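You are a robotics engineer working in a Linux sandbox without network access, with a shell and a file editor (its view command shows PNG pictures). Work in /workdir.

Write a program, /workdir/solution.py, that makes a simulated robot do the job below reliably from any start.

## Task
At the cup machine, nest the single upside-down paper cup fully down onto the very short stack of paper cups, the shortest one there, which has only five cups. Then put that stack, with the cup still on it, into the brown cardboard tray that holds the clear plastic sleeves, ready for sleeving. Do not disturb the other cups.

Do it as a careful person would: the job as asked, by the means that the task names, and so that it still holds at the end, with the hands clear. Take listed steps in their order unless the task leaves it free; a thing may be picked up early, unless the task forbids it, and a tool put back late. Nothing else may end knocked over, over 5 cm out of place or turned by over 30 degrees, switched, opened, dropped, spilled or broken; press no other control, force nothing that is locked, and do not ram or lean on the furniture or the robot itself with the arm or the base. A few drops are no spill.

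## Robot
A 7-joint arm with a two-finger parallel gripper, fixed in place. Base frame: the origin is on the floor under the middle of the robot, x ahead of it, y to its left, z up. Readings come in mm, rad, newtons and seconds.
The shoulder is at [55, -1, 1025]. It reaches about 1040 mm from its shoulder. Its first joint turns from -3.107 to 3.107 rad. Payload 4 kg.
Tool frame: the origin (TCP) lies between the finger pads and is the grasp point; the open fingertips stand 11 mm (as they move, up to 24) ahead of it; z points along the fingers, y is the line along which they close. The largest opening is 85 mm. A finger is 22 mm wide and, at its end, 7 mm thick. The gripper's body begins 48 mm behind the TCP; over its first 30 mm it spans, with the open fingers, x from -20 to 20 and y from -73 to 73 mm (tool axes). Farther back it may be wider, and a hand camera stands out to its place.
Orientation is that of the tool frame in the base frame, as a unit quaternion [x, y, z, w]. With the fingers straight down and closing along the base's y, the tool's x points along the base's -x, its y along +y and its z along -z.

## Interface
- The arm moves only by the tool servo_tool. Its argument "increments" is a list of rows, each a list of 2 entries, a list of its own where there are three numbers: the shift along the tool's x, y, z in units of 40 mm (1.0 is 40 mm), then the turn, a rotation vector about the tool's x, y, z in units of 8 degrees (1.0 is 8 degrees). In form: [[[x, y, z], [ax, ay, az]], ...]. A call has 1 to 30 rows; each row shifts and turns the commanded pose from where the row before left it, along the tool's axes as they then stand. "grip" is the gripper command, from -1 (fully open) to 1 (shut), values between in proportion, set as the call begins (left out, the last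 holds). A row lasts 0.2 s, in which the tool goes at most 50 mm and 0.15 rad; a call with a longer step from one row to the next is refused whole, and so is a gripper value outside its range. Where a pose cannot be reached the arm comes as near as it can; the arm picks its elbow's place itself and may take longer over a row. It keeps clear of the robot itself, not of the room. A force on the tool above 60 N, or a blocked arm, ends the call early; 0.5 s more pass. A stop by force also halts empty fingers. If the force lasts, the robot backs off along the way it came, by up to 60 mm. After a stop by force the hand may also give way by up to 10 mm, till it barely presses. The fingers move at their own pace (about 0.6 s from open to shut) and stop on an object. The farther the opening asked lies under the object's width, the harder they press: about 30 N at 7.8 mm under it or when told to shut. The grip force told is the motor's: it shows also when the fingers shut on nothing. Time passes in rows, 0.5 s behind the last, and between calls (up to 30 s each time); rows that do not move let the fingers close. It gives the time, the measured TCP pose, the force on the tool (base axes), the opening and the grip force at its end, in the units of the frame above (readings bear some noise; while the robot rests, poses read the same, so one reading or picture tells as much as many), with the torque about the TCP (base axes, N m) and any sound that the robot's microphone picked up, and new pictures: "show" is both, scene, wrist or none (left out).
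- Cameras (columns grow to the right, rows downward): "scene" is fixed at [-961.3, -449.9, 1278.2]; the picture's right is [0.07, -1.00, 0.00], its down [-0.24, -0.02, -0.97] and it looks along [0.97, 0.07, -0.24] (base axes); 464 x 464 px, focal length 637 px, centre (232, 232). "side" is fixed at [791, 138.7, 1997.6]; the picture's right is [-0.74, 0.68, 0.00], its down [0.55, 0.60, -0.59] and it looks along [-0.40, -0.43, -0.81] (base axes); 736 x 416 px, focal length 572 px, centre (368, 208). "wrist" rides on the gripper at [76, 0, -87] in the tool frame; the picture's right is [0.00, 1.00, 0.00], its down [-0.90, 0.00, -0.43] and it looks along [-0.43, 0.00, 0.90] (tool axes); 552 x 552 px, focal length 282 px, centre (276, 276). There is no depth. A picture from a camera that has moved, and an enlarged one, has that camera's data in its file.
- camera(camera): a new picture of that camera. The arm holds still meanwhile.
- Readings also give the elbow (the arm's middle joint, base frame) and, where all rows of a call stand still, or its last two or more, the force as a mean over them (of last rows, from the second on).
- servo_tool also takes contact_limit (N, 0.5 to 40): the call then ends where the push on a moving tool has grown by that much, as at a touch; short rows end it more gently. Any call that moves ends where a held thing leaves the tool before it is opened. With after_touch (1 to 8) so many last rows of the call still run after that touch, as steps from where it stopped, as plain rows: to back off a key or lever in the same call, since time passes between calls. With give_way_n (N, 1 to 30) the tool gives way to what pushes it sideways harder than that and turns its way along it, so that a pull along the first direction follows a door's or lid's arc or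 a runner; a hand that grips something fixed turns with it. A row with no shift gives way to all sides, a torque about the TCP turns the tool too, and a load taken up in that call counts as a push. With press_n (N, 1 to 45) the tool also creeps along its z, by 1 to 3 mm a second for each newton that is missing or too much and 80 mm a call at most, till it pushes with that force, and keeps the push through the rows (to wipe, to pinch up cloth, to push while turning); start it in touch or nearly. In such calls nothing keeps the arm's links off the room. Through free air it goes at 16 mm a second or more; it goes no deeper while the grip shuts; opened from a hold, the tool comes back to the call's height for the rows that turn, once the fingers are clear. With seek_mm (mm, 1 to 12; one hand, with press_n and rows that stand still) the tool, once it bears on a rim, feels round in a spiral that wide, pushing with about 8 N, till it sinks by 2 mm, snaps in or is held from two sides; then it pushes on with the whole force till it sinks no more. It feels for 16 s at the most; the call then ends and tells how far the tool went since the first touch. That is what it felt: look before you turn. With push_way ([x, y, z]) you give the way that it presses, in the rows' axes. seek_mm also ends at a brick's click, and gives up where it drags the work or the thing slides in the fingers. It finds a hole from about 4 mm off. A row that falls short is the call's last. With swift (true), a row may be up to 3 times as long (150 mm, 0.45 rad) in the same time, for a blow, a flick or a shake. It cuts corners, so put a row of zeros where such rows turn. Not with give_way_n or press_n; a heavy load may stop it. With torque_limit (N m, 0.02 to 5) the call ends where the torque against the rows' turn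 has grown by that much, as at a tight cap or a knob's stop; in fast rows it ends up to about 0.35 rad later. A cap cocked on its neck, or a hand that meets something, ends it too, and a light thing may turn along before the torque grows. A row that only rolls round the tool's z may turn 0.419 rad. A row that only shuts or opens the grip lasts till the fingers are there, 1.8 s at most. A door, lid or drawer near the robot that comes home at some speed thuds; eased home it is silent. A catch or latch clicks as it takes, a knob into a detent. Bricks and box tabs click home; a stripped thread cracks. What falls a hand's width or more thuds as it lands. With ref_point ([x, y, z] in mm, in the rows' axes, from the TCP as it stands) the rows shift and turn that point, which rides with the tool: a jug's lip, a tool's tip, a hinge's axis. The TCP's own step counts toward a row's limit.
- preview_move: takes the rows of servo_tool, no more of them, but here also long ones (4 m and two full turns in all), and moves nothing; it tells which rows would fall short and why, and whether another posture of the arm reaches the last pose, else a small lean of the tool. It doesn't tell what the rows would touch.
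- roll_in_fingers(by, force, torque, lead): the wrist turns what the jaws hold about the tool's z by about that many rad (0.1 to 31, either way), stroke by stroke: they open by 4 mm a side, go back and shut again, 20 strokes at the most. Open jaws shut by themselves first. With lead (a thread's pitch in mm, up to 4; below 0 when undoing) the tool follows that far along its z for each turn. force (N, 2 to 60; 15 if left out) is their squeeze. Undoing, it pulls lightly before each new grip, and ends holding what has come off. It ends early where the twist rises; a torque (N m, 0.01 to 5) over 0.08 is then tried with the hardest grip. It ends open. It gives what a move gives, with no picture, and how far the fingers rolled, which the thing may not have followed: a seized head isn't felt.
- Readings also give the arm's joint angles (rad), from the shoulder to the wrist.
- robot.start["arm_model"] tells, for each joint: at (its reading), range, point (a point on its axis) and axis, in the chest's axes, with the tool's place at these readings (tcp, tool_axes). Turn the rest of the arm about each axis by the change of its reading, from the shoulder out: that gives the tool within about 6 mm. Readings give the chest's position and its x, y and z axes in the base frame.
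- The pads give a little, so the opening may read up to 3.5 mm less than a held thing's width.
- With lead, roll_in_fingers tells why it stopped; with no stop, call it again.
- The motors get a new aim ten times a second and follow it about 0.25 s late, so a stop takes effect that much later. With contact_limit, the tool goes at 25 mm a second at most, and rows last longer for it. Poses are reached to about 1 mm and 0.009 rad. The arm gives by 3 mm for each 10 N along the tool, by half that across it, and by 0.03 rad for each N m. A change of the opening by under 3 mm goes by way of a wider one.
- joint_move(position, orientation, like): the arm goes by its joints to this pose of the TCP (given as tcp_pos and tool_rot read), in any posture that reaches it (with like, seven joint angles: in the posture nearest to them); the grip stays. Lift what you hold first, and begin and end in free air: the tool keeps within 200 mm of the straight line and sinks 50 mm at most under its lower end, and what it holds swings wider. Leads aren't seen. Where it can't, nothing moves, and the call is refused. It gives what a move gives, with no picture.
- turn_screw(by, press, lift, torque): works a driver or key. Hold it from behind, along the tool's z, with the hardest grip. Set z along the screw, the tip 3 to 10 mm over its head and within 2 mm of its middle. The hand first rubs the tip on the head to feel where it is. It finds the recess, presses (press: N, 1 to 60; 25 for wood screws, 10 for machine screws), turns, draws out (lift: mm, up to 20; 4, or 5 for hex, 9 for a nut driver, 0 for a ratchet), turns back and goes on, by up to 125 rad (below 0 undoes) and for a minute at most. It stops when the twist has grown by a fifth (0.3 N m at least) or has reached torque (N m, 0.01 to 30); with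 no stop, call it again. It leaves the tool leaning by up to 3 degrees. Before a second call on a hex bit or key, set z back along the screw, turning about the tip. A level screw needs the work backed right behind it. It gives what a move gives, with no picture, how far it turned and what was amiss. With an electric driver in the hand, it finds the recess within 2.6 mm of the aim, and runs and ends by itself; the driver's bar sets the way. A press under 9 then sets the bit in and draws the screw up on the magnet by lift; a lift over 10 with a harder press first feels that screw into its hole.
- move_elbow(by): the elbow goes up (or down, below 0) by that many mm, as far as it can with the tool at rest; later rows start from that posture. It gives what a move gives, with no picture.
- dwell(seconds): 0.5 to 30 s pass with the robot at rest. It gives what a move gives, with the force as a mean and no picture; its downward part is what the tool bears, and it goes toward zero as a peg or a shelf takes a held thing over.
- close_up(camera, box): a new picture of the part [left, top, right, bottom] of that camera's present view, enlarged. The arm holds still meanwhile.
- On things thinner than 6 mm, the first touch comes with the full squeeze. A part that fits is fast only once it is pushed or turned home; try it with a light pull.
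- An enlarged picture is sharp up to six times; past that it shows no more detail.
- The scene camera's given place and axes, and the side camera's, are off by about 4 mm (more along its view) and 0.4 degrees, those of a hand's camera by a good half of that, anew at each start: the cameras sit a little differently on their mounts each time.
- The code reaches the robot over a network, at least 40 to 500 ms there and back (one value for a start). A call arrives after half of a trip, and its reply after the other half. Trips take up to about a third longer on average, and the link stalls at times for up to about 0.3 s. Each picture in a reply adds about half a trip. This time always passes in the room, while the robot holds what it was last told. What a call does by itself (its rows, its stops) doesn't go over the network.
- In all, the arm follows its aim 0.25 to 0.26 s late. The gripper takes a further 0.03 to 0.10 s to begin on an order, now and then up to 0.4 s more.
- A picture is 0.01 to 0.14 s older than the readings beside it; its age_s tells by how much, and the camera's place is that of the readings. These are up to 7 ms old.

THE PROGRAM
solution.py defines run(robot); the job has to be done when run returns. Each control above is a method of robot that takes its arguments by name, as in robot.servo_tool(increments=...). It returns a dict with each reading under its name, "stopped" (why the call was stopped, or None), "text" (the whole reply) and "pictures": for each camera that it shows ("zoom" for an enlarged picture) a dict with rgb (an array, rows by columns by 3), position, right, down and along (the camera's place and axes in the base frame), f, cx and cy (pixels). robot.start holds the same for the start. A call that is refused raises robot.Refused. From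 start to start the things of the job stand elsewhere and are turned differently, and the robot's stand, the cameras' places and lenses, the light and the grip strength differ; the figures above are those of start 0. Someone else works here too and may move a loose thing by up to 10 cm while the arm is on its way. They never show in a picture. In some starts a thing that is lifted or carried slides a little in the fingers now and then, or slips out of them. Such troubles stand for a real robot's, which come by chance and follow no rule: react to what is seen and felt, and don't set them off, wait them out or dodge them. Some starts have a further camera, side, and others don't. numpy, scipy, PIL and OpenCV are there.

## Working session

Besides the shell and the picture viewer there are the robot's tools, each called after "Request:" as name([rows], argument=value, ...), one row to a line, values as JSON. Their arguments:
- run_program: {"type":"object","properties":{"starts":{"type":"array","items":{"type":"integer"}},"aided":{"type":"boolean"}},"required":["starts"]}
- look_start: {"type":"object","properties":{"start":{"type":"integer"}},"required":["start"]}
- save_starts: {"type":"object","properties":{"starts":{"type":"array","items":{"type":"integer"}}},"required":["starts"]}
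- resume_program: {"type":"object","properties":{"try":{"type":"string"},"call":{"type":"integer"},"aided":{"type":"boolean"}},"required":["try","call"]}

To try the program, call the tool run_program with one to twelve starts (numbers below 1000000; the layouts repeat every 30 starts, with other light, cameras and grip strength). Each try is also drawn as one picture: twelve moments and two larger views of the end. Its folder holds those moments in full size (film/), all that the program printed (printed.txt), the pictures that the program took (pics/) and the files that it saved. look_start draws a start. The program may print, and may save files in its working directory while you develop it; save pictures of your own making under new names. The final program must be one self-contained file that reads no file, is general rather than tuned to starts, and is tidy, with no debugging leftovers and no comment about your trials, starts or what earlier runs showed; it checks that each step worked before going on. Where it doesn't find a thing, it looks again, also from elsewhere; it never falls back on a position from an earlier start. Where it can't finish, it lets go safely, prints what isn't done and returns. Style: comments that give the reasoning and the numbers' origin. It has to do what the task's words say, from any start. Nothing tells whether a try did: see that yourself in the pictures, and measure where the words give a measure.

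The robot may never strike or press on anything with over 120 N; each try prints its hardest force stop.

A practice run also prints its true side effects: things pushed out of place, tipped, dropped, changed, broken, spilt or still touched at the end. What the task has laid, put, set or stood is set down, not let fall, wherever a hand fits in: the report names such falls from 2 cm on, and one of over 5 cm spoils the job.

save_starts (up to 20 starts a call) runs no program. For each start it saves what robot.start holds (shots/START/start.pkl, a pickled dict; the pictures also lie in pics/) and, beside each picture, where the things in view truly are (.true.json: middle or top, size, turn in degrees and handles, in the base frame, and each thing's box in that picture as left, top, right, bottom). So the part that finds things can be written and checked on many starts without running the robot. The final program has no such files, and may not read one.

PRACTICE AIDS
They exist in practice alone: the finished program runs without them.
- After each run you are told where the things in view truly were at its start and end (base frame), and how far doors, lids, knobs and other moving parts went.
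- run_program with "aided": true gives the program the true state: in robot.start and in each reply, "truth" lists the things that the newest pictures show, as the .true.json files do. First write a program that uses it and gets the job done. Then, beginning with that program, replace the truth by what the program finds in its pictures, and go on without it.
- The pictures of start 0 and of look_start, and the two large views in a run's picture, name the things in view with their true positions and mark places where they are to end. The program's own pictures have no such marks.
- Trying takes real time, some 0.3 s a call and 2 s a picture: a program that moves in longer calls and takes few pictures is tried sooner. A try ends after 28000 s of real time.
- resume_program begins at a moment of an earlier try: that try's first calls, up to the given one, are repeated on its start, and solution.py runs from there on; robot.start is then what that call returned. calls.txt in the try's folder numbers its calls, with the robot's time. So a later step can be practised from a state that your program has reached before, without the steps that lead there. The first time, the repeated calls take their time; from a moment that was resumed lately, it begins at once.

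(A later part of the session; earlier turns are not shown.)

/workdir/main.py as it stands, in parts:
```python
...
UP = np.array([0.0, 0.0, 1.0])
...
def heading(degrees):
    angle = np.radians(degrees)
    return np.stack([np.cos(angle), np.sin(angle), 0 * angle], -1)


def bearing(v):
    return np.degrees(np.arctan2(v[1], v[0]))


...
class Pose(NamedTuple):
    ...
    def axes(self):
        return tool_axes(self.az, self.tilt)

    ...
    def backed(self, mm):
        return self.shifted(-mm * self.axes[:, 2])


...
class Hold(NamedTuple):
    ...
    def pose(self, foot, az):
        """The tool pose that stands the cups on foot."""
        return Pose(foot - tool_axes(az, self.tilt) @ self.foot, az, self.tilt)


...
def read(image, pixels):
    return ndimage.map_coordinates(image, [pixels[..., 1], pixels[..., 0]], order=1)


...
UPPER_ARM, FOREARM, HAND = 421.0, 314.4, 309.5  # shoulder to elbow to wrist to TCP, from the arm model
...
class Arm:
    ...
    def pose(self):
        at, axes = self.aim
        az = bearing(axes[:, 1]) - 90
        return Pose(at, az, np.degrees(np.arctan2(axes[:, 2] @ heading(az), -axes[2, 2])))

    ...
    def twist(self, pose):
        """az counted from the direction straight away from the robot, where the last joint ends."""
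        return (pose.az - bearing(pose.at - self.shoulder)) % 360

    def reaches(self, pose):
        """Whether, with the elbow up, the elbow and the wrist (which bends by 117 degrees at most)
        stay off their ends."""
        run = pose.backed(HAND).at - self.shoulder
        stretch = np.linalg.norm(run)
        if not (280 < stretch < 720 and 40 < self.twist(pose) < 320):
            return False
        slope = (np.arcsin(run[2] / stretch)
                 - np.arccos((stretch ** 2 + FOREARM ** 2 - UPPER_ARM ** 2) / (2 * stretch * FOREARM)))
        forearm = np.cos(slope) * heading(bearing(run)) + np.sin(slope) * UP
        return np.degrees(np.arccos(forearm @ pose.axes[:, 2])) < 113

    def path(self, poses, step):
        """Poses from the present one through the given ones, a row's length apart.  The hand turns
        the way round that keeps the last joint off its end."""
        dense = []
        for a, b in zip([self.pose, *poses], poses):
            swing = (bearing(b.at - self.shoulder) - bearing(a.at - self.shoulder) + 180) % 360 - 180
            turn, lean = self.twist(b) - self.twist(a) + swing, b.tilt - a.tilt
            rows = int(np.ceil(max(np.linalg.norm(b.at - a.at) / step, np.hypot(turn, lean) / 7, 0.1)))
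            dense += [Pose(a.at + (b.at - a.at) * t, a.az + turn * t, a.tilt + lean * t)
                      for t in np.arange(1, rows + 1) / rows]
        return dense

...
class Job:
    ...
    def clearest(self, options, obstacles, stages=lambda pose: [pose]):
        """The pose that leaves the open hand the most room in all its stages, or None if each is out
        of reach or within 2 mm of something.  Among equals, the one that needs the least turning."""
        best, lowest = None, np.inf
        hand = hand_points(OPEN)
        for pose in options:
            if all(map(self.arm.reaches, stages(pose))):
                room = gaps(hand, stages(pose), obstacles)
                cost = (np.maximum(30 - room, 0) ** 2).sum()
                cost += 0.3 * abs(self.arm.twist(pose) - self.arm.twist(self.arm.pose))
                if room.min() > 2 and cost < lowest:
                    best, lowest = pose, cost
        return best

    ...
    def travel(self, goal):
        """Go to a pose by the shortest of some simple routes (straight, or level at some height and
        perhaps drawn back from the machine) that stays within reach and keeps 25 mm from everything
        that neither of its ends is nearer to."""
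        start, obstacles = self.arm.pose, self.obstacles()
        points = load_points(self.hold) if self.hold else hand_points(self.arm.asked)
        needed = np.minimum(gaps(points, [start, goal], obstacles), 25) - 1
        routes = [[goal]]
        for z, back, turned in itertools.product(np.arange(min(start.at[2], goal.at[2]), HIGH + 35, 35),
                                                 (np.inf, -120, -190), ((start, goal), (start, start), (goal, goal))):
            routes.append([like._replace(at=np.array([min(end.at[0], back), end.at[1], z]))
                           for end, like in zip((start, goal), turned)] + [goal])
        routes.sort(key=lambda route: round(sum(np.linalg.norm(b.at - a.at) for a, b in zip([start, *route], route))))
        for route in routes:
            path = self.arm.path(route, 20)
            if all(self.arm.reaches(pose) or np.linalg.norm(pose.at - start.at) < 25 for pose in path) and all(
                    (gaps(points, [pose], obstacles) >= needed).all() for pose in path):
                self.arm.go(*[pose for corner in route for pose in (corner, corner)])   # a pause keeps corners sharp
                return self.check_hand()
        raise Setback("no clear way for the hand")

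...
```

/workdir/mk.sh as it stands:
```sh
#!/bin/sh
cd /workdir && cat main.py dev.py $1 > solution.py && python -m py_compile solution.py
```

Request:
run_program(starts=[19,32,36,37,52,53], aided=true)

```text
start 19: the program ran to its end; ended at 195 s after 99 calls; force stops 0; side effects: none; picture: runs/013_start19/film.png
truly, at the start (base frame, mm): paper cup stack middle [460.0, 568.0, 970.0], turned -109.0 degrees; cardboard tray middle [683.0, 129.0, 784.0], turned -45.0 degrees; top cup middle [424.0, 323.0, 876.0], turned -15.0 degrees; top cup middle [385.0, 360.0, 872.0], turned 151.0 degrees; top cup middle [543.0, 336.0, 918.0], turned 10.0 degrees; top cup middle [481.0, 336.0, 880.0], turned -45.0 degrees; top cup middle [559.0, 398.0, 939.0], turned 105.0 degrees; top cup middle [505.0, 259.0, 859.0], turned -136.0 degrees; top cup middle [581.0, 445.0, 977.0], turned -78.0 degrees; top cup middle [511.0, 379.0, 880.0], turned -135.0 degrees; paper cup stack middle [423.0, 325.0, 823.0], turned -15.0 degrees; paper cup stack middle [543.0, 336.0, 865.0], turned 10.0 degrees; paper cup stack middle [384.0, 361.0, 821.0], turned 151.0 degrees; top cup middle [553.0, 242.0, 859.0], turned -96.0 degrees; paper cup stack middle [560.0, 398.0, 886.0], turned 105.0 degrees; paper cup stack middle [481.0, 338.0, 825.0], turned -45.0 degrees
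truly, at the end (base frame, mm): paper cup stack middle [702.0, 135.0, 797.0], turned -98.0 degrees; cardboard tray middle [683.0, 129.0, 784.0], turned -45.0 degrees; main switch middle [781.0, -68.0, 1310.0], turned to 90.0 degrees (shut 0.0, open 90.0); cup shell stack middle [781.0, 275.0, 1180.0], turned -45.0 degrees; top cup middle [672.0, 307.0, 968.0], turned -151.0 degrees; top cup middle [553.0, 242.0, 859.0], turned -96.0 degrees; green start button middle [835.0, -115.0, 1310.0], slid to -0.0 (shut 0.0, open 4.0); top cup middle [505.0, 259.0, 859.0], turned -136.0 degrees; paper cup stack middle [672.0, 306.0, 916.0], turned -151.0 degrees; top cup middle [543.0, 336.0, 918.0], turned 10.0 degrees; top cup middle [694.0, 354.0, 989.0], turned 178.0 degrees; top cup middle [702.0, 134.0, 812.0], turned 120.0 degrees; paper cup stack middle [554.0, 241.0, 815.0], turned -96.0 degrees; paper cup stack middle [694.0, 354.0, 937.0], turned 178.0 degrees; paper cup stack middle [647.0, 247.0, 821.0], turned 33.0 degrees; paper cup stack middle [505.0, 259.0, 815.0], turned -136.0 degrees
truly, parts that move: main switch turns from 0 (shut) to 90 (open) degrees: 90 at the start, 90 to 90 on the way, 90 at the end; green start button slides from 0 (shut) to 4 (open) mm: -0 at the start, -0 to -0 on the way, -0 at the end; deck stop button slides from 0 (shut) to 3 (open) mm: -0 at the start, -0 to -0 on the way, -0 at the end; deck start button slides from 0 (shut) to 3 (open) mm: -0 at the start, -0 to -0 on the way, -0 at the end; red stop button slides from 0 (shut) to 4 (open) mm: -0 at the start, -0 to -0 on the way, -0 at the end
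Setback: the arm fell short
Setback: the arm fell short
Setback: the arm fell short
Setback: the arm fell short
Done: the cup is nested on the short stack, and the stack stands in the tray.

start 32: the program ran to its end; ended at 130 s after 65 calls; force stops 0; side effects: none; picture: runs/013_start32/film.png
truly, at the start (base frame, mm): paper cup stack middle [675.0, 71.0, 970.0], turned -160.0 degrees; cardboard tray middle [524.0, -392.0, 784.0], turned -90.0 degrees; top cup middle [478.0, -72.0, 876.0], turned -60.0 degrees; top cup middle [571.0, -146.0, 918.0], turned -35.0 degrees; top cup middle [528.0, -103.0, 880.0], turned -90.0 degrees; top cup middle [476.0, -18.0, 872.0], turned 106.0 degrees; top cup middle [491.0, -174.0, 859.0], turned 179.0 degrees; top cup middle [627.0, -114.0, 939.0], turned 60.0 degrees; top cup middle [512.0, -221.0, 859.0], turned -141.0 degrees; top cup middle [676.0, -96.0, 977.0], turned -123.0 degrees; top cup middle [642.0, -259.0, 968.0], turned 164.0 degrees; top cup middle [579.0, -94.0, 880.0], turned 180.0 degrees; paper cup stack middle [572.0, -147.0, 865.0], turned -35.0 degrees; paper cup stack middle [479.0, -70.0, 823.0], turned -60.0 degrees; paper cup stack middle [490.0, -174.0, 815.0], turned 179.0 degrees; paper cup stack middle [477.0, -16.0, 821.0], turned 106.0 degrees
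truly, at the end (base frame, mm): paper cup stack middle [541.0, -401.0, 797.0], turned -149.0 degrees; cardboard tray middle [524.0, -392.0, 784.0], turned -90.0 degrees; cup shell stack middle [697.0, -358.0, 1180.0], turned -90.0 degrees; top cup middle [642.0, -259.0, 968.0], turned 164.0 degrees; top cup middle [512.0, -221.0, 859.0], turned -141.0 degrees; top cup middle [491.0, -174.0, 859.0], turned 179.0 degrees; paper cup stack middle [642.0, -259.0, 916.0], turned 164.0 degrees; top cup middle [571.0, -146.0, 918.0], turned -35.0 degrees; top cup middle [691.0, -241.0, 989.0], turned 133.0 degrees; top cup middle [541.0, -401.0, 811.0], turned 92.0 degrees; paper cup stack middle [512.0, -222.0, 815.0], turned -141.0 degrees; paper cup stack middle [691.0, -241.0, 937.0], turned 133.0 degrees; paper cup stack middle [582.0, -283.0, 821.0], turned -12.0 degrees; paper cup stack middle [490.0, -174.0, 815.0], turned 179.0 degrees; paper cup stack middle [564.0, -234.0, 819.0], turned 100.0 degrees; top cup middle [528.0, -103.0, 880.0], turned -90.0 degrees
truly, parts that move: deck start button slides from 0 (shut) to 3 (open) mm: -0 at the start, -0 to -0 on the way, -0 at the end; deck stop button slides from 0 (shut) to 3 (open) mm: -0 at the start, -0 to -0 on the way, -0 at the end
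Done: the cup is nested on the short stack, and the stack stands in the tray.

start 36: the program ran to its end; ended at 218 s after 105 calls; force stops 0; side effects: none; picture: runs/013_start36/film.png
truly, at the start (base frame, mm): paper cup stack middle [589.0, -395.0, 970.0], turned 27.0 degrees; cardboard tray middle [164.0, -648.0, 784.0], turned -135.0 degrees; top cup middle [359.0, -389.0, 876.0], turned -105.0 degrees; top cup middle [395.0, -349.0, 872.0], turned 61.0 degrees; top cup middle [371.0, -446.0, 880.0], turned -135.0 degrees; top cup middle [371.0, -507.0, 918.0], turned -80.0 degrees; top cup middle [295.0, -470.0, 859.0], turned 134.0 degrees; top cup middle [434.0, -524.0, 939.0], turned 15.0 degrees; paper cup stack middle [360.0, -388.0, 823.0], turned -105.0 degrees; paper cup stack middle [397.0, -349.0, 821.0], turned 61.0 degrees; top cup middle [414.0, -476.0, 880.0], turned 135.0 degrees; top cup middle [481.0, -546.0, 977.0], turned -168.0 degrees; top cup middle [277.0, -518.0, 859.0], turned 174.0 degrees; paper cup stack middle [371.0, -508.0, 865.0], turned -80.0 degrees; paper cup stack middle [373.0, -445.0, 825.0], turned -135.0 degrees; paper cup stack middle [295.0, -470.0, 815.0], turned 134.0 degrees
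truly, at the end (base frame, mm): paper cup stack middle [164.0, -661.0, 797.0], turned 35.0 degrees; cardboard tray middle [164.0, -648.0, 784.0], turned -135.0 degrees; cup shell stack middle [311.0, -746.0, 1180.0], turned -135.0 degrees; heater switch middle [-32.0, -746.0, 1395.0], turned to 0.0 degrees (shut 0.0, open 60.0); top cup middle [342.0, -637.0, 968.0], turned 119.0 degrees; paper cup stack middle [342.0, -637.0, 916.0], turned 119.0 degrees; top cup middle [389.0, -659.0, 989.0], turned 88.0 degrees; top cup middle [277.0, -518.0, 859.0], turned 174.0 degrees; top cup middle [164.0, -661.0, 812.0], turned 53.0 degrees; top cup middle [371.0, -507.0, 918.0], turned -80.0 degrees; top cup middle [295.0, -470.0, 859.0], turned 134.0 degrees; paper cup stack middle [389.0, -659.0, 937.0], turned 88.0 degrees; paper cup stack middle [282.0, -611.0, 821.0], turned -57.0 degrees; paper cup stack middle [276.0, -518.0, 815.0], turned 174.0 degrees; paper cup stack middle [304.0, -564.0, 819.0], turned 55.0 degrees; paper cup stack middle [371.0, -508.0, 865.0], turned -80.0 degrees
truly, parts that move: deck start button slides from 0 (shut) to 3 (open) mm: -0 at the start, -0 to -0 on the way, -0 at the end; deck stop button slides from 0 (shut) to 3 (open) mm: -0 at the start, -0 to -0 on the way, -0 at the end; main switch turns from 0 (shut) to 90 (open) degrees: 90 at the start, 90 to 90 on the way, 90 at the end; heater switch turns from 0 (shut) to 60 (open) degrees: 0 at the start, 0 to 0 on the way, 0 at the end; green start button slides from 0 (shut) to 4 (open) mm: -0 at the start, -0 to -0 on the way, -0 at the end; red stop button slides from 0 (shut) to 4 (open) mm: -0 at the start, -0 to -0 on the way, -0 at the end; speed dial turns from 0 (shut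) to 180 (open) degrees: 90 at the start, 90 to 90 on the way, 90 at the end
Setback: the arm fell short
Setback: the arm fell short
Setback: the arm fell short
Setback: the arm fell short
Setback: the arm fell short
Done: the cup is nested on the short stack, and the stack stands in the tray.

start 37: the program ran to its end; ended at 139 s after 69 calls; force stops 0; side effects: none; picture: runs/013_start37/film.png
truly, at the start (base frame, mm): paper cup stack middle [552.0, -376.0, 970.0], turned -9.0 degrees; cardboard tray middle [128.0, -612.0, 784.0], turned -135.0 degrees; top cup middle [323.0, -353.0, 876.0], turned -105.0 degrees; top cup middle [359.0, -314.0, 872.0], turned 61.0 degrees; top cup middle [336.0, -410.0, 880.0], turned -135.0 degrees; top cup middle [336.0, -472.0, 918.0], turned -80.0 degrees; top cup middle [259.0, -434.0, 859.0], turned 134.0 degrees; paper cup stack middle [325.0, -353.0, 823.0], turned -105.0 degrees; top cup middle [398.0, -488.0, 939.0], turned 15.0 degrees; top cup middle [242.0, -483.0, 859.0], turned 174.0 degrees; top cup middle [379.0, -440.0, 880.0], turned 135.0 degrees; paper cup stack middle [336.0, -473.0, 865.0], turned -80.0 degrees; paper cup stack middle [361.0, -314.0, 821.0], turned 61.0 degrees; paper cup stack middle [259.0, -434.0, 815.0], turned 134.0 degrees; paper cup stack middle [337.0, -410.0, 825.0], turned -135.0 degrees; top cup middle [445.0, -510.0, 977.0], turned -168.0 degrees
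truly, at the end (base frame, mm): paper cup stack middle [131.0, -629.0, 797.0], turned 4.0 degrees; cardboard tray middle [128.0, -612.0, 784.0], turned -135.0 degrees; main switch middle [-68.0, -710.0, 1310.0], turned to 90.0 degrees (shut 0.0, open 90.0); cup shell stack middle [275.0, -711.0, 1180.0], turned -135.0 degrees; top cup middle [306.0, -601.0, 968.0], turned 119.0 degrees; heater switch middle [-67.0, -710.0, 1395.0], turned to 0.0 degrees (shut 0.0, open 60.0); top cup middle [242.0, -483.0, 859.0], turned 174.0 degrees; top cup middle [259.0, -434.0, 859.0], turned 134.0 degrees; paper cup stack middle [306.0, -601.0, 916.0], turned 119.0 degrees; top cup middle [336.0, -472.0, 918.0], turned -80.0 degrees; top cup middle [354.0, -623.0, 989.0], turned 88.0 degrees; top cup middle [132.0, -629.0, 812.0], turned 84.0 degrees; paper cup stack middle [241.0, -483.0, 815.0], turned 174.0 degrees; paper cup stack middle [354.0, -623.0, 937.0], turned 88.0 degrees; paper cup stack middle [247.0, -576.0, 821.0], turned -57.0 degrees; paper cup stack middle [259.0, -434.0, 815.0], turned 134.0 degrees
truly, parts that move: deck stop button slides from 0 (shut) to 3 (open) mm: -0 at the start, -0 to -0 on the way, -0 at the end; deck start button slides from 0 (shut) to 3 (open) mm: -0 at the start, -0 to -0 on the way, -0 at the end; main switch turns from 0 (shut) to 90 (open) degrees: 90 at the start, 90 to 90 on the way, 90 at the end; heater switch turns from 0 (shut) to 60 (open) degrees: 0 at the start, 0 to 0 on the way, 0 at the end; speed dial turns from 0 (shut) to 180 (open) degrees: 90 at the start, 90 to 90 on the way, 90 at the end
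Done: the cup is nested on the short stack, and the stack stands in the tray.

start 52: the program ran to its end; ended at 130 s after 81 calls; force stops 0; side effects: none; picture: runs/013_start52/film.png
truly, at the start (base frame, mm): paper cup stack middle [554.0, -438.0, 970.0], turned -108.0 degrees; cardboard tray middle [129.0, -683.0, 784.0], turned -135.0 degrees; top cup middle [709.0, -158.0, 947.0], turned 85.0 degrees; paper cup stack middle [710.0, -158.0, 895.0], turned 85.0 degrees; top cup middle [752.0, -40.0, 956.0], turned -106.0 degrees; top cup middle [576.0, 110.0, 876.0], turned 66.0 degrees; top cup middle [359.0, -385.0, 872.0], turned 61.0 degrees; top cup middle [658.0, 43.0, 876.0], turned -160.0 degrees; top cup middle [502.0, -290.0, 775.0], turned -135.0 degrees; paper cup stack middle [752.0, -40.0, 903.0], turned -106.0 degrees; top cup middle [502.0, 177.0, 876.0], turned -135.0 degrees; paper cup stack middle [361.0, -384.0, 821.0], turned 61.0 degrees; counted cup stack middle [576.0, 110.0, 823.0], turned 66.0 degrees; counted cup stack middle [658.0, 43.0, 823.0], turned -160.0 degrees; top cup middle [323.0, -424.0, 876.0], turned -105.0 degrees; paper cup stack middle [710.0, -158.0, 809.0], turned 85.0 degrees
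truly, at the end (base frame, mm): paper cup stack middle [550.0, -435.0, 970.0], turned -108.0 degrees; cardboard tray middle [129.0, -683.0, 784.0], turned -135.0 degrees; top cup middle [550.0, -435.0, 985.0], turned 45.0 degrees; deck start button middle [580.0, -505.0, 955.0], slid to -0.0 (shut 0.0, open 3.0); deck stop button middle [598.0, -486.0, 955.0], slid to -0.0 (shut 0.0, open 3.0); top cup middle [445.0, -581.0, 977.0], turned -168.0 degrees; top cup middle [544.0, -599.0, 964.0], turned -32.0 degrees; paper cup stack middle [446.0, -581.0, 924.0], turned -168.0 degrees; top cup middle [495.0, -612.0, 939.0], turned 133.0 degrees; top cup middle [398.0, -559.0, 939.0], turned 15.0 degrees; paper cup stack middle [544.0, -598.0, 911.0], turned -32.0 degrees; top cup middle [450.0, -632.0, 993.0], turned 92.0 degrees; paper cup stack middle [448.0, -633.0, 941.0], turned 92.0 degrees; paper cup stack middle [495.0, -612.0, 886.0], turned 133.0 degrees; top cup middle [379.0, -511.0, 880.0], turned 135.0 degrees; paper cup stack middle [398.0, -560.0, 886.0], turned 15.0 degrees
truly, parts that move: deck stop button slides from 0 (shut) to 3 (open) mm: -0 at the start, -0 to -0 on the way, -0 at the end; deck start button slides from 0 (shut) to 3 (open) mm: -0 at the start, -0 to -0 on the way, -0 at the end
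Setback: the arm fell short
Setback: the arm fell short
Setback: the arm fell short
Setback: the arm fell short
Setback: the arm fell short
Setback: the arm fell short
Setback: the arm fell short
Setback: the arm fell short
Not done: the stack is not in the tray (too many setbacks).

start 53: the program ran to its end; ended at 182 s after 88 calls; force stops 0; side effects: none; picture: runs/013_start53/film.png
truly, at the start (base frame, mm): paper cup stack middle [559.0, -458.0, 970.0], turned 27.0 degrees; cardboard tray middle [129.0, -683.0, 784.0], turned -135.0 degrees; top cup middle [323.0, -424.0, 876.0], turned -105.0 degrees; top cup middle [259.0, -505.0, 859.0], turned 134.0 degrees; top cup middle [336.0, -543.0, 918.0], turned -80.0 degrees; top cup middle [242.0, -554.0, 859.0], turned 174.0 degrees; top cup middle [336.0, -481.0, 880.0], turned -135.0 degrees; top cup middle [359.0, -385.0, 872.0], turned 61.0 degrees; paper cup stack middle [259.0, -505.0, 815.0], turned 134.0 degrees; paper cup stack middle [325.0, -424.0, 823.0], turned -105.0 degrees; top cup middle [306.0, -672.0, 968.0], turned 119.0 degrees; top cup middle [398.0, -559.0, 939.0], turned 15.0 degrees; paper cup stack middle [336.0, -544.0, 865.0], turned -80.0 degrees; paper cup stack middle [241.0, -554.0, 815.0], turned 174.0 degrees; top cup middle [379.0, -511.0, 880.0], turned 135.0 degrees; paper cup stack middle [337.0, -481.0, 825.0], turned -135.0 degrees
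truly, at the end (base frame, mm): paper cup stack middle [130.0, -701.0, 797.0], turned 37.0 degrees; cardboard tray middle [129.0, -683.0, 784.0], turned -135.0 degrees; cup shell stack middle [275.0, -781.0, 1180.0], turned -135.0 degrees; top cup middle [306.0, -672.0, 968.0], turned 119.0 degrees; top cup middle [242.0, -554.0, 859.0], turned 174.0 degrees; paper cup stack middle [306.0, -672.0, 916.0], turned 119.0 degrees; top cup middle [354.0, -694.0, 989.0], turned 88.0 degrees; top cup middle [336.0, -543.0, 918.0], turned -80.0 degrees; top cup middle [259.0, -505.0, 859.0], turned 134.0 degrees; top cup middle [130.0, -701.0, 812.0], turned 44.0 degrees; paper cup stack middle [354.0, -694.0, 937.0], turned 88.0 degrees; paper cup stack middle [247.0, -647.0, 821.0], turned -57.0 degrees; paper cup stack middle [241.0, -554.0, 815.0], turned 174.0 degrees; paper cup stack middle [269.0, -600.0, 819.0], turned 55.0 degrees; paper cup stack middle [336.0, -544.0, 865.0], turned -80.0 degrees; top cup middle [398.0, -559.0, 939.0], turned 15.0 degrees
truly, parts that move: deck stop button slides from 0 (shut) to 3 (open) mm: -0 at the start, -0 to -0 on the way, -0 at the end; deck start button slides from 0 (shut) to 3 (open) mm: -0 at the start, -0 to -0 on the way, -0 at the end
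Setback: the arm fell short
Done: the cup is nested on the short stack, and the stack stands in the tray.
```

```bash
cd /workdir; for s in 19 36 52 53; do echo "#### $s"; grep -B3 "fell short" runs/013_start$s/log.txt | cut -c1-130 | head -24; done; grep -h "frame error" runs/013*/log.txt
```

```text
#### 19
== pick stack (Hold([-14.8 0.0 24.7],-45,75.00,50),Hold([11.3 0.0 31.0],20,75.00,50))
   grip [19.0 68.6 1070.6] az65 t17 op 60.3 0.0 T 91.1  
   move [19.4 68.2 1071.4] az82 t7 op 60.3 0.0 T 92.8  
PRINT Setback: the arm fell short
--
== survey [-30.0 25.0 0.0]
   grip [19.2 68.3 1071.7] az82 t7 op 85.1 0.1 T 97.0  
   move [16.5 67.6 1071.6] az89 t5 op 85.1 0.0 T 103.4  
PRINT Setback: the arm fell short
--
== survey [-0.0 0.0 0.0]
   grip [15.1 67.3 1071.2] az89 t5 op 85.1 0.0 T 107.6  
   move [13.2 66.8 1071.4] az92 t4 op 85.1 0.1 T 109.0  
PRINT Setback: the arm fell short
--
== survey [-30.0 25.0 0.0]
   grip [10.3 65.7 1074.9] az92 t4 op 85.1 0.0 T 112.9  
   move [7.6 65.5 1077.2] az98 t1 op 85.1 0.0 T 114.3  
PRINT Setback: the arm fell short
#### 36
== pick stack (Hold([-14.8 0.0 24.7],-45,75.00,50),Hold([11.3 0.0 31.0],20,75.00,50))
   grip [21.1 61.7 1068.6] az80 t20 op 61.0 0.1 T 95.5  
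   move [19.3 62.4 1068.5] az91 t12 op 61.0 0.0 T 97.7  
PRINT Setback: the arm fell short
--
== survey [-30.0 25.0 0.0]
   grip [17.4 61.9 1069.9] az91 t12 op 85.2 0.1 T 102.6  
   move [16.7 61.5 1069.7] az92 t11 op 85.2 0.0 T 103.7  
PRINT Setback: the arm fell short
--
== survey [-0.0 0.0 0.0]
   grip [16.7 61.7 1069.8] az92 t11 op 85.2 0.0 T 109.2  
   move [14.4 62.5 1070.0] az95 t10 op 85.2 0.0 T 110.6  
PRINT Setback: the arm fell short
--
== survey [-30.0 25.0 0.0]
   grip [13.2 62.5 1069.1] az95 t10 op 85.2 0.0 T 115.7  
   move [13.1 62.6 1069.1] az95 t10 op 85.2 0.1 T 116.9  
PRINT Setback: the arm fell short
--
== survey [-0.0 0.0 0.0]
   grip [13.1 62.6 1069.1] az95 t10 op 85.2 0.1 T 122.0  
   move [12.2 62.6 1069.4] az98 t9 op 85.2 0.0 T 124.2  
PRINT Setback: the arm fell short
#### 52
== pick stack (Hold([-14.8 0.0 24.7],-45,75.00,50),Hold([11.3 0.0 31.0],20,75.00,50))
   grip [20.1 63.3 1063.9] az80 t19 op 60.3 0.2 T 87.8  
   move [19.7 63.8 1065.0] az92 t12 op 60.3 0.1 T 90.2  
PRINT Setback: the arm fell short
--
== survey [-30.0 25.0 0.0]
   grip [18.1 63.7 1065.6] az92 t12 op 85.2 0.1 T 94.7  
   move [18.1 63.7 1065.6] az92 t12 op 85.2 0.0 T 95.7  
PRINT Setback: the arm fell short
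--
== survey [-0.0 0.0 0.0]
   grip [18.1 63.6 1065.5] az92 t12 op 85.2 0.0 T 99.9  
   move [18.1 63.7 1065.5] az92 t12 op 85.2 0.1 T 100.8  
PRINT Setback: the arm fell short
--
== survey [-30.0 25.0 0.0]
   grip [18.0 63.7 1065.5] az92 t12 op 85.2 0.1 T 104.7  
   move [17.3 62.9 1065.4] az92 t12 op 85.2 0.0 T 105.7  
PRINT Setback: the arm fell short
--
== survey [-0.0 0.0 0.0]
   grip [17.3 63.3 1065.4] az92 t11 op 85.2 0.0 T 109.9  
   move [17.3 63.3 1065.4] az92 t11 op 85.2 0.1 T 110.9  
PRINT Setback: the arm fell short
#### 53
== pick stack (Hold([-14.8 0.0 24.7],-45,75.00,50),Hold([11.3 0.0 31.0],20,75.00,50))
   grip [18.8 63.6 1063.7] az70 t18 op 60.4 0.2 T 95.9  
   move [16.9 64.0 1067.0] az90 t6 op 60.4 0.1 T 97.8  
PRINT Setback: the arm fell short
frame error at stack [-2.1 -2.3 0.0] yaw -0.15
frame error at stack [-0.6 -1.4 0.0] yaw 0.13
frame error at stack [0.7 0.1 0.0] yaw 0.58
frame error at stack [-0.8 -1.1 0.0] yaw 0.20
frame error at stack [-0.6 -0.9 0.0] yaw 0.52
frame error at stack [0.5 -0.5 0.0] yaw 0.22
```

```bash
cd /workdir && cat > ed.py <<'E'
class Ed:
    def __init__(s,f='main.py'): s.f=f; s.s=open(f).read()
    def rep(s,a,b):
        assert s.s.count(a)==1,(s.s.count(a),a)
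        s.s=s.s.replace(a,b)
    def between(s,a,b,new):
        assert s.s.count(a)==1,(s.s.count(a),a)
        i=s.s.index(a); j=s.s.index(b,i+1); s.s=s.s[:i]+new+s.s[j:]
    def save(s): open(s.f,'w').write(s.s)
E
python - <<'E'
from ed import Ed
e=Ed()
e.between('    def reaches(self, pose):','    def path(self','''    def strain(self, pose):
        """By how many mm or degrees a pose lies beyond what the arm does well with its elbow up.  The
        limits keep a little short of the stretched arm's 735 mm and the wrist's 117 degrees."""
        run = pose.backed(HAND).at - self.shoulder
        stretch = np.linalg.norm(run)
        dip = np.arccos(np.clip((stretch ** 2 + FOREARM ** 2 - UPPER_ARM ** 2) / (2 * stretch * FOREARM), -1, 1))
        slope = np.arcsin(run[2] / stretch) - dip
        forearm = np.cos(slope) * heading(bearing(run)) + np.sin(slope) * UP
        bend = np.degrees(np.arccos(forearm @ pose.axes[:, 2]))
        return max(stretch - 720, 280 - stretch, bend - 113, abs(self.twist(pose) - 180) - 140)

''')
e.rep("if all(map(self.arm.reaches, stages(pose))):","if max(map(self.arm.strain, stages(pose))) < 0:")
e.rep('''            if all(self.arm.reaches(pose) or np.linalg.norm(pose.at - start.at) < 25 for pose in path) and all(
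''','''            if max(map(self.arm.strain, path)) < allowed and all(
''')
e.rep('''        routes = [[goal]]
''','''        allowed = max(self.arm.strain(start), self.arm.strain(goal), 0) + 1
        routes = [[goal]]
''')
e.save()
E
./mk.sh
cat > st.sh <<'E'
#!/bin/sh
# summary of a run's logs
for d in runs/$1_start*; do echo "## $d: $(grep -c '== survey' $d/log.txt) surveys; $(grep -E 'frame error' $d/log.txt)"; grep -E "PRINT|Error" $d/log.txt | cut -c1-110; done
E
chmod +x st.sh; grep -E "fit_outline|find_tray|find_guard|find_tops" runs/013_start32/log.txt | cut -c1-100
```

```text
    find_guard ([668.3 203.2 1.0],0.62,..) 0.8s
    find_guard ([45.4 204.3 -0.4],0.66,..) 0.4s
    find_guard ([43.5 205.4 -1.5],0.75,..) 0.2s
    find_guard ([45.2 204.1 -0.3],0.73,..) 0.5s
    find_tray ([-93.1 -395.6 0.5],0.64) 0.7s
    find_tops <21> 3.1s
    fit_outline ([-109.4 155.7 750.2],0.83) 0.0s
    fit_outline ([11.1 -0.8 37.3 16.5],0.76) 0.3s
    fit_outline ([56.0 78.8 934.9],0.69) 0.0s
    fit_outline ([27.1 83.3 934.5],0.72) 0.0s
    fit_outline ([-18.3 0.0 21.5 -47.8],0.68) 0.2s
    find_tray ([-94.6 -389.6 -3.0],0.31) 0.3s
    find_tray ([-93.3 -395.6 0.5],0.65) 0.7s
    find_tops <18> 3.1s
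```

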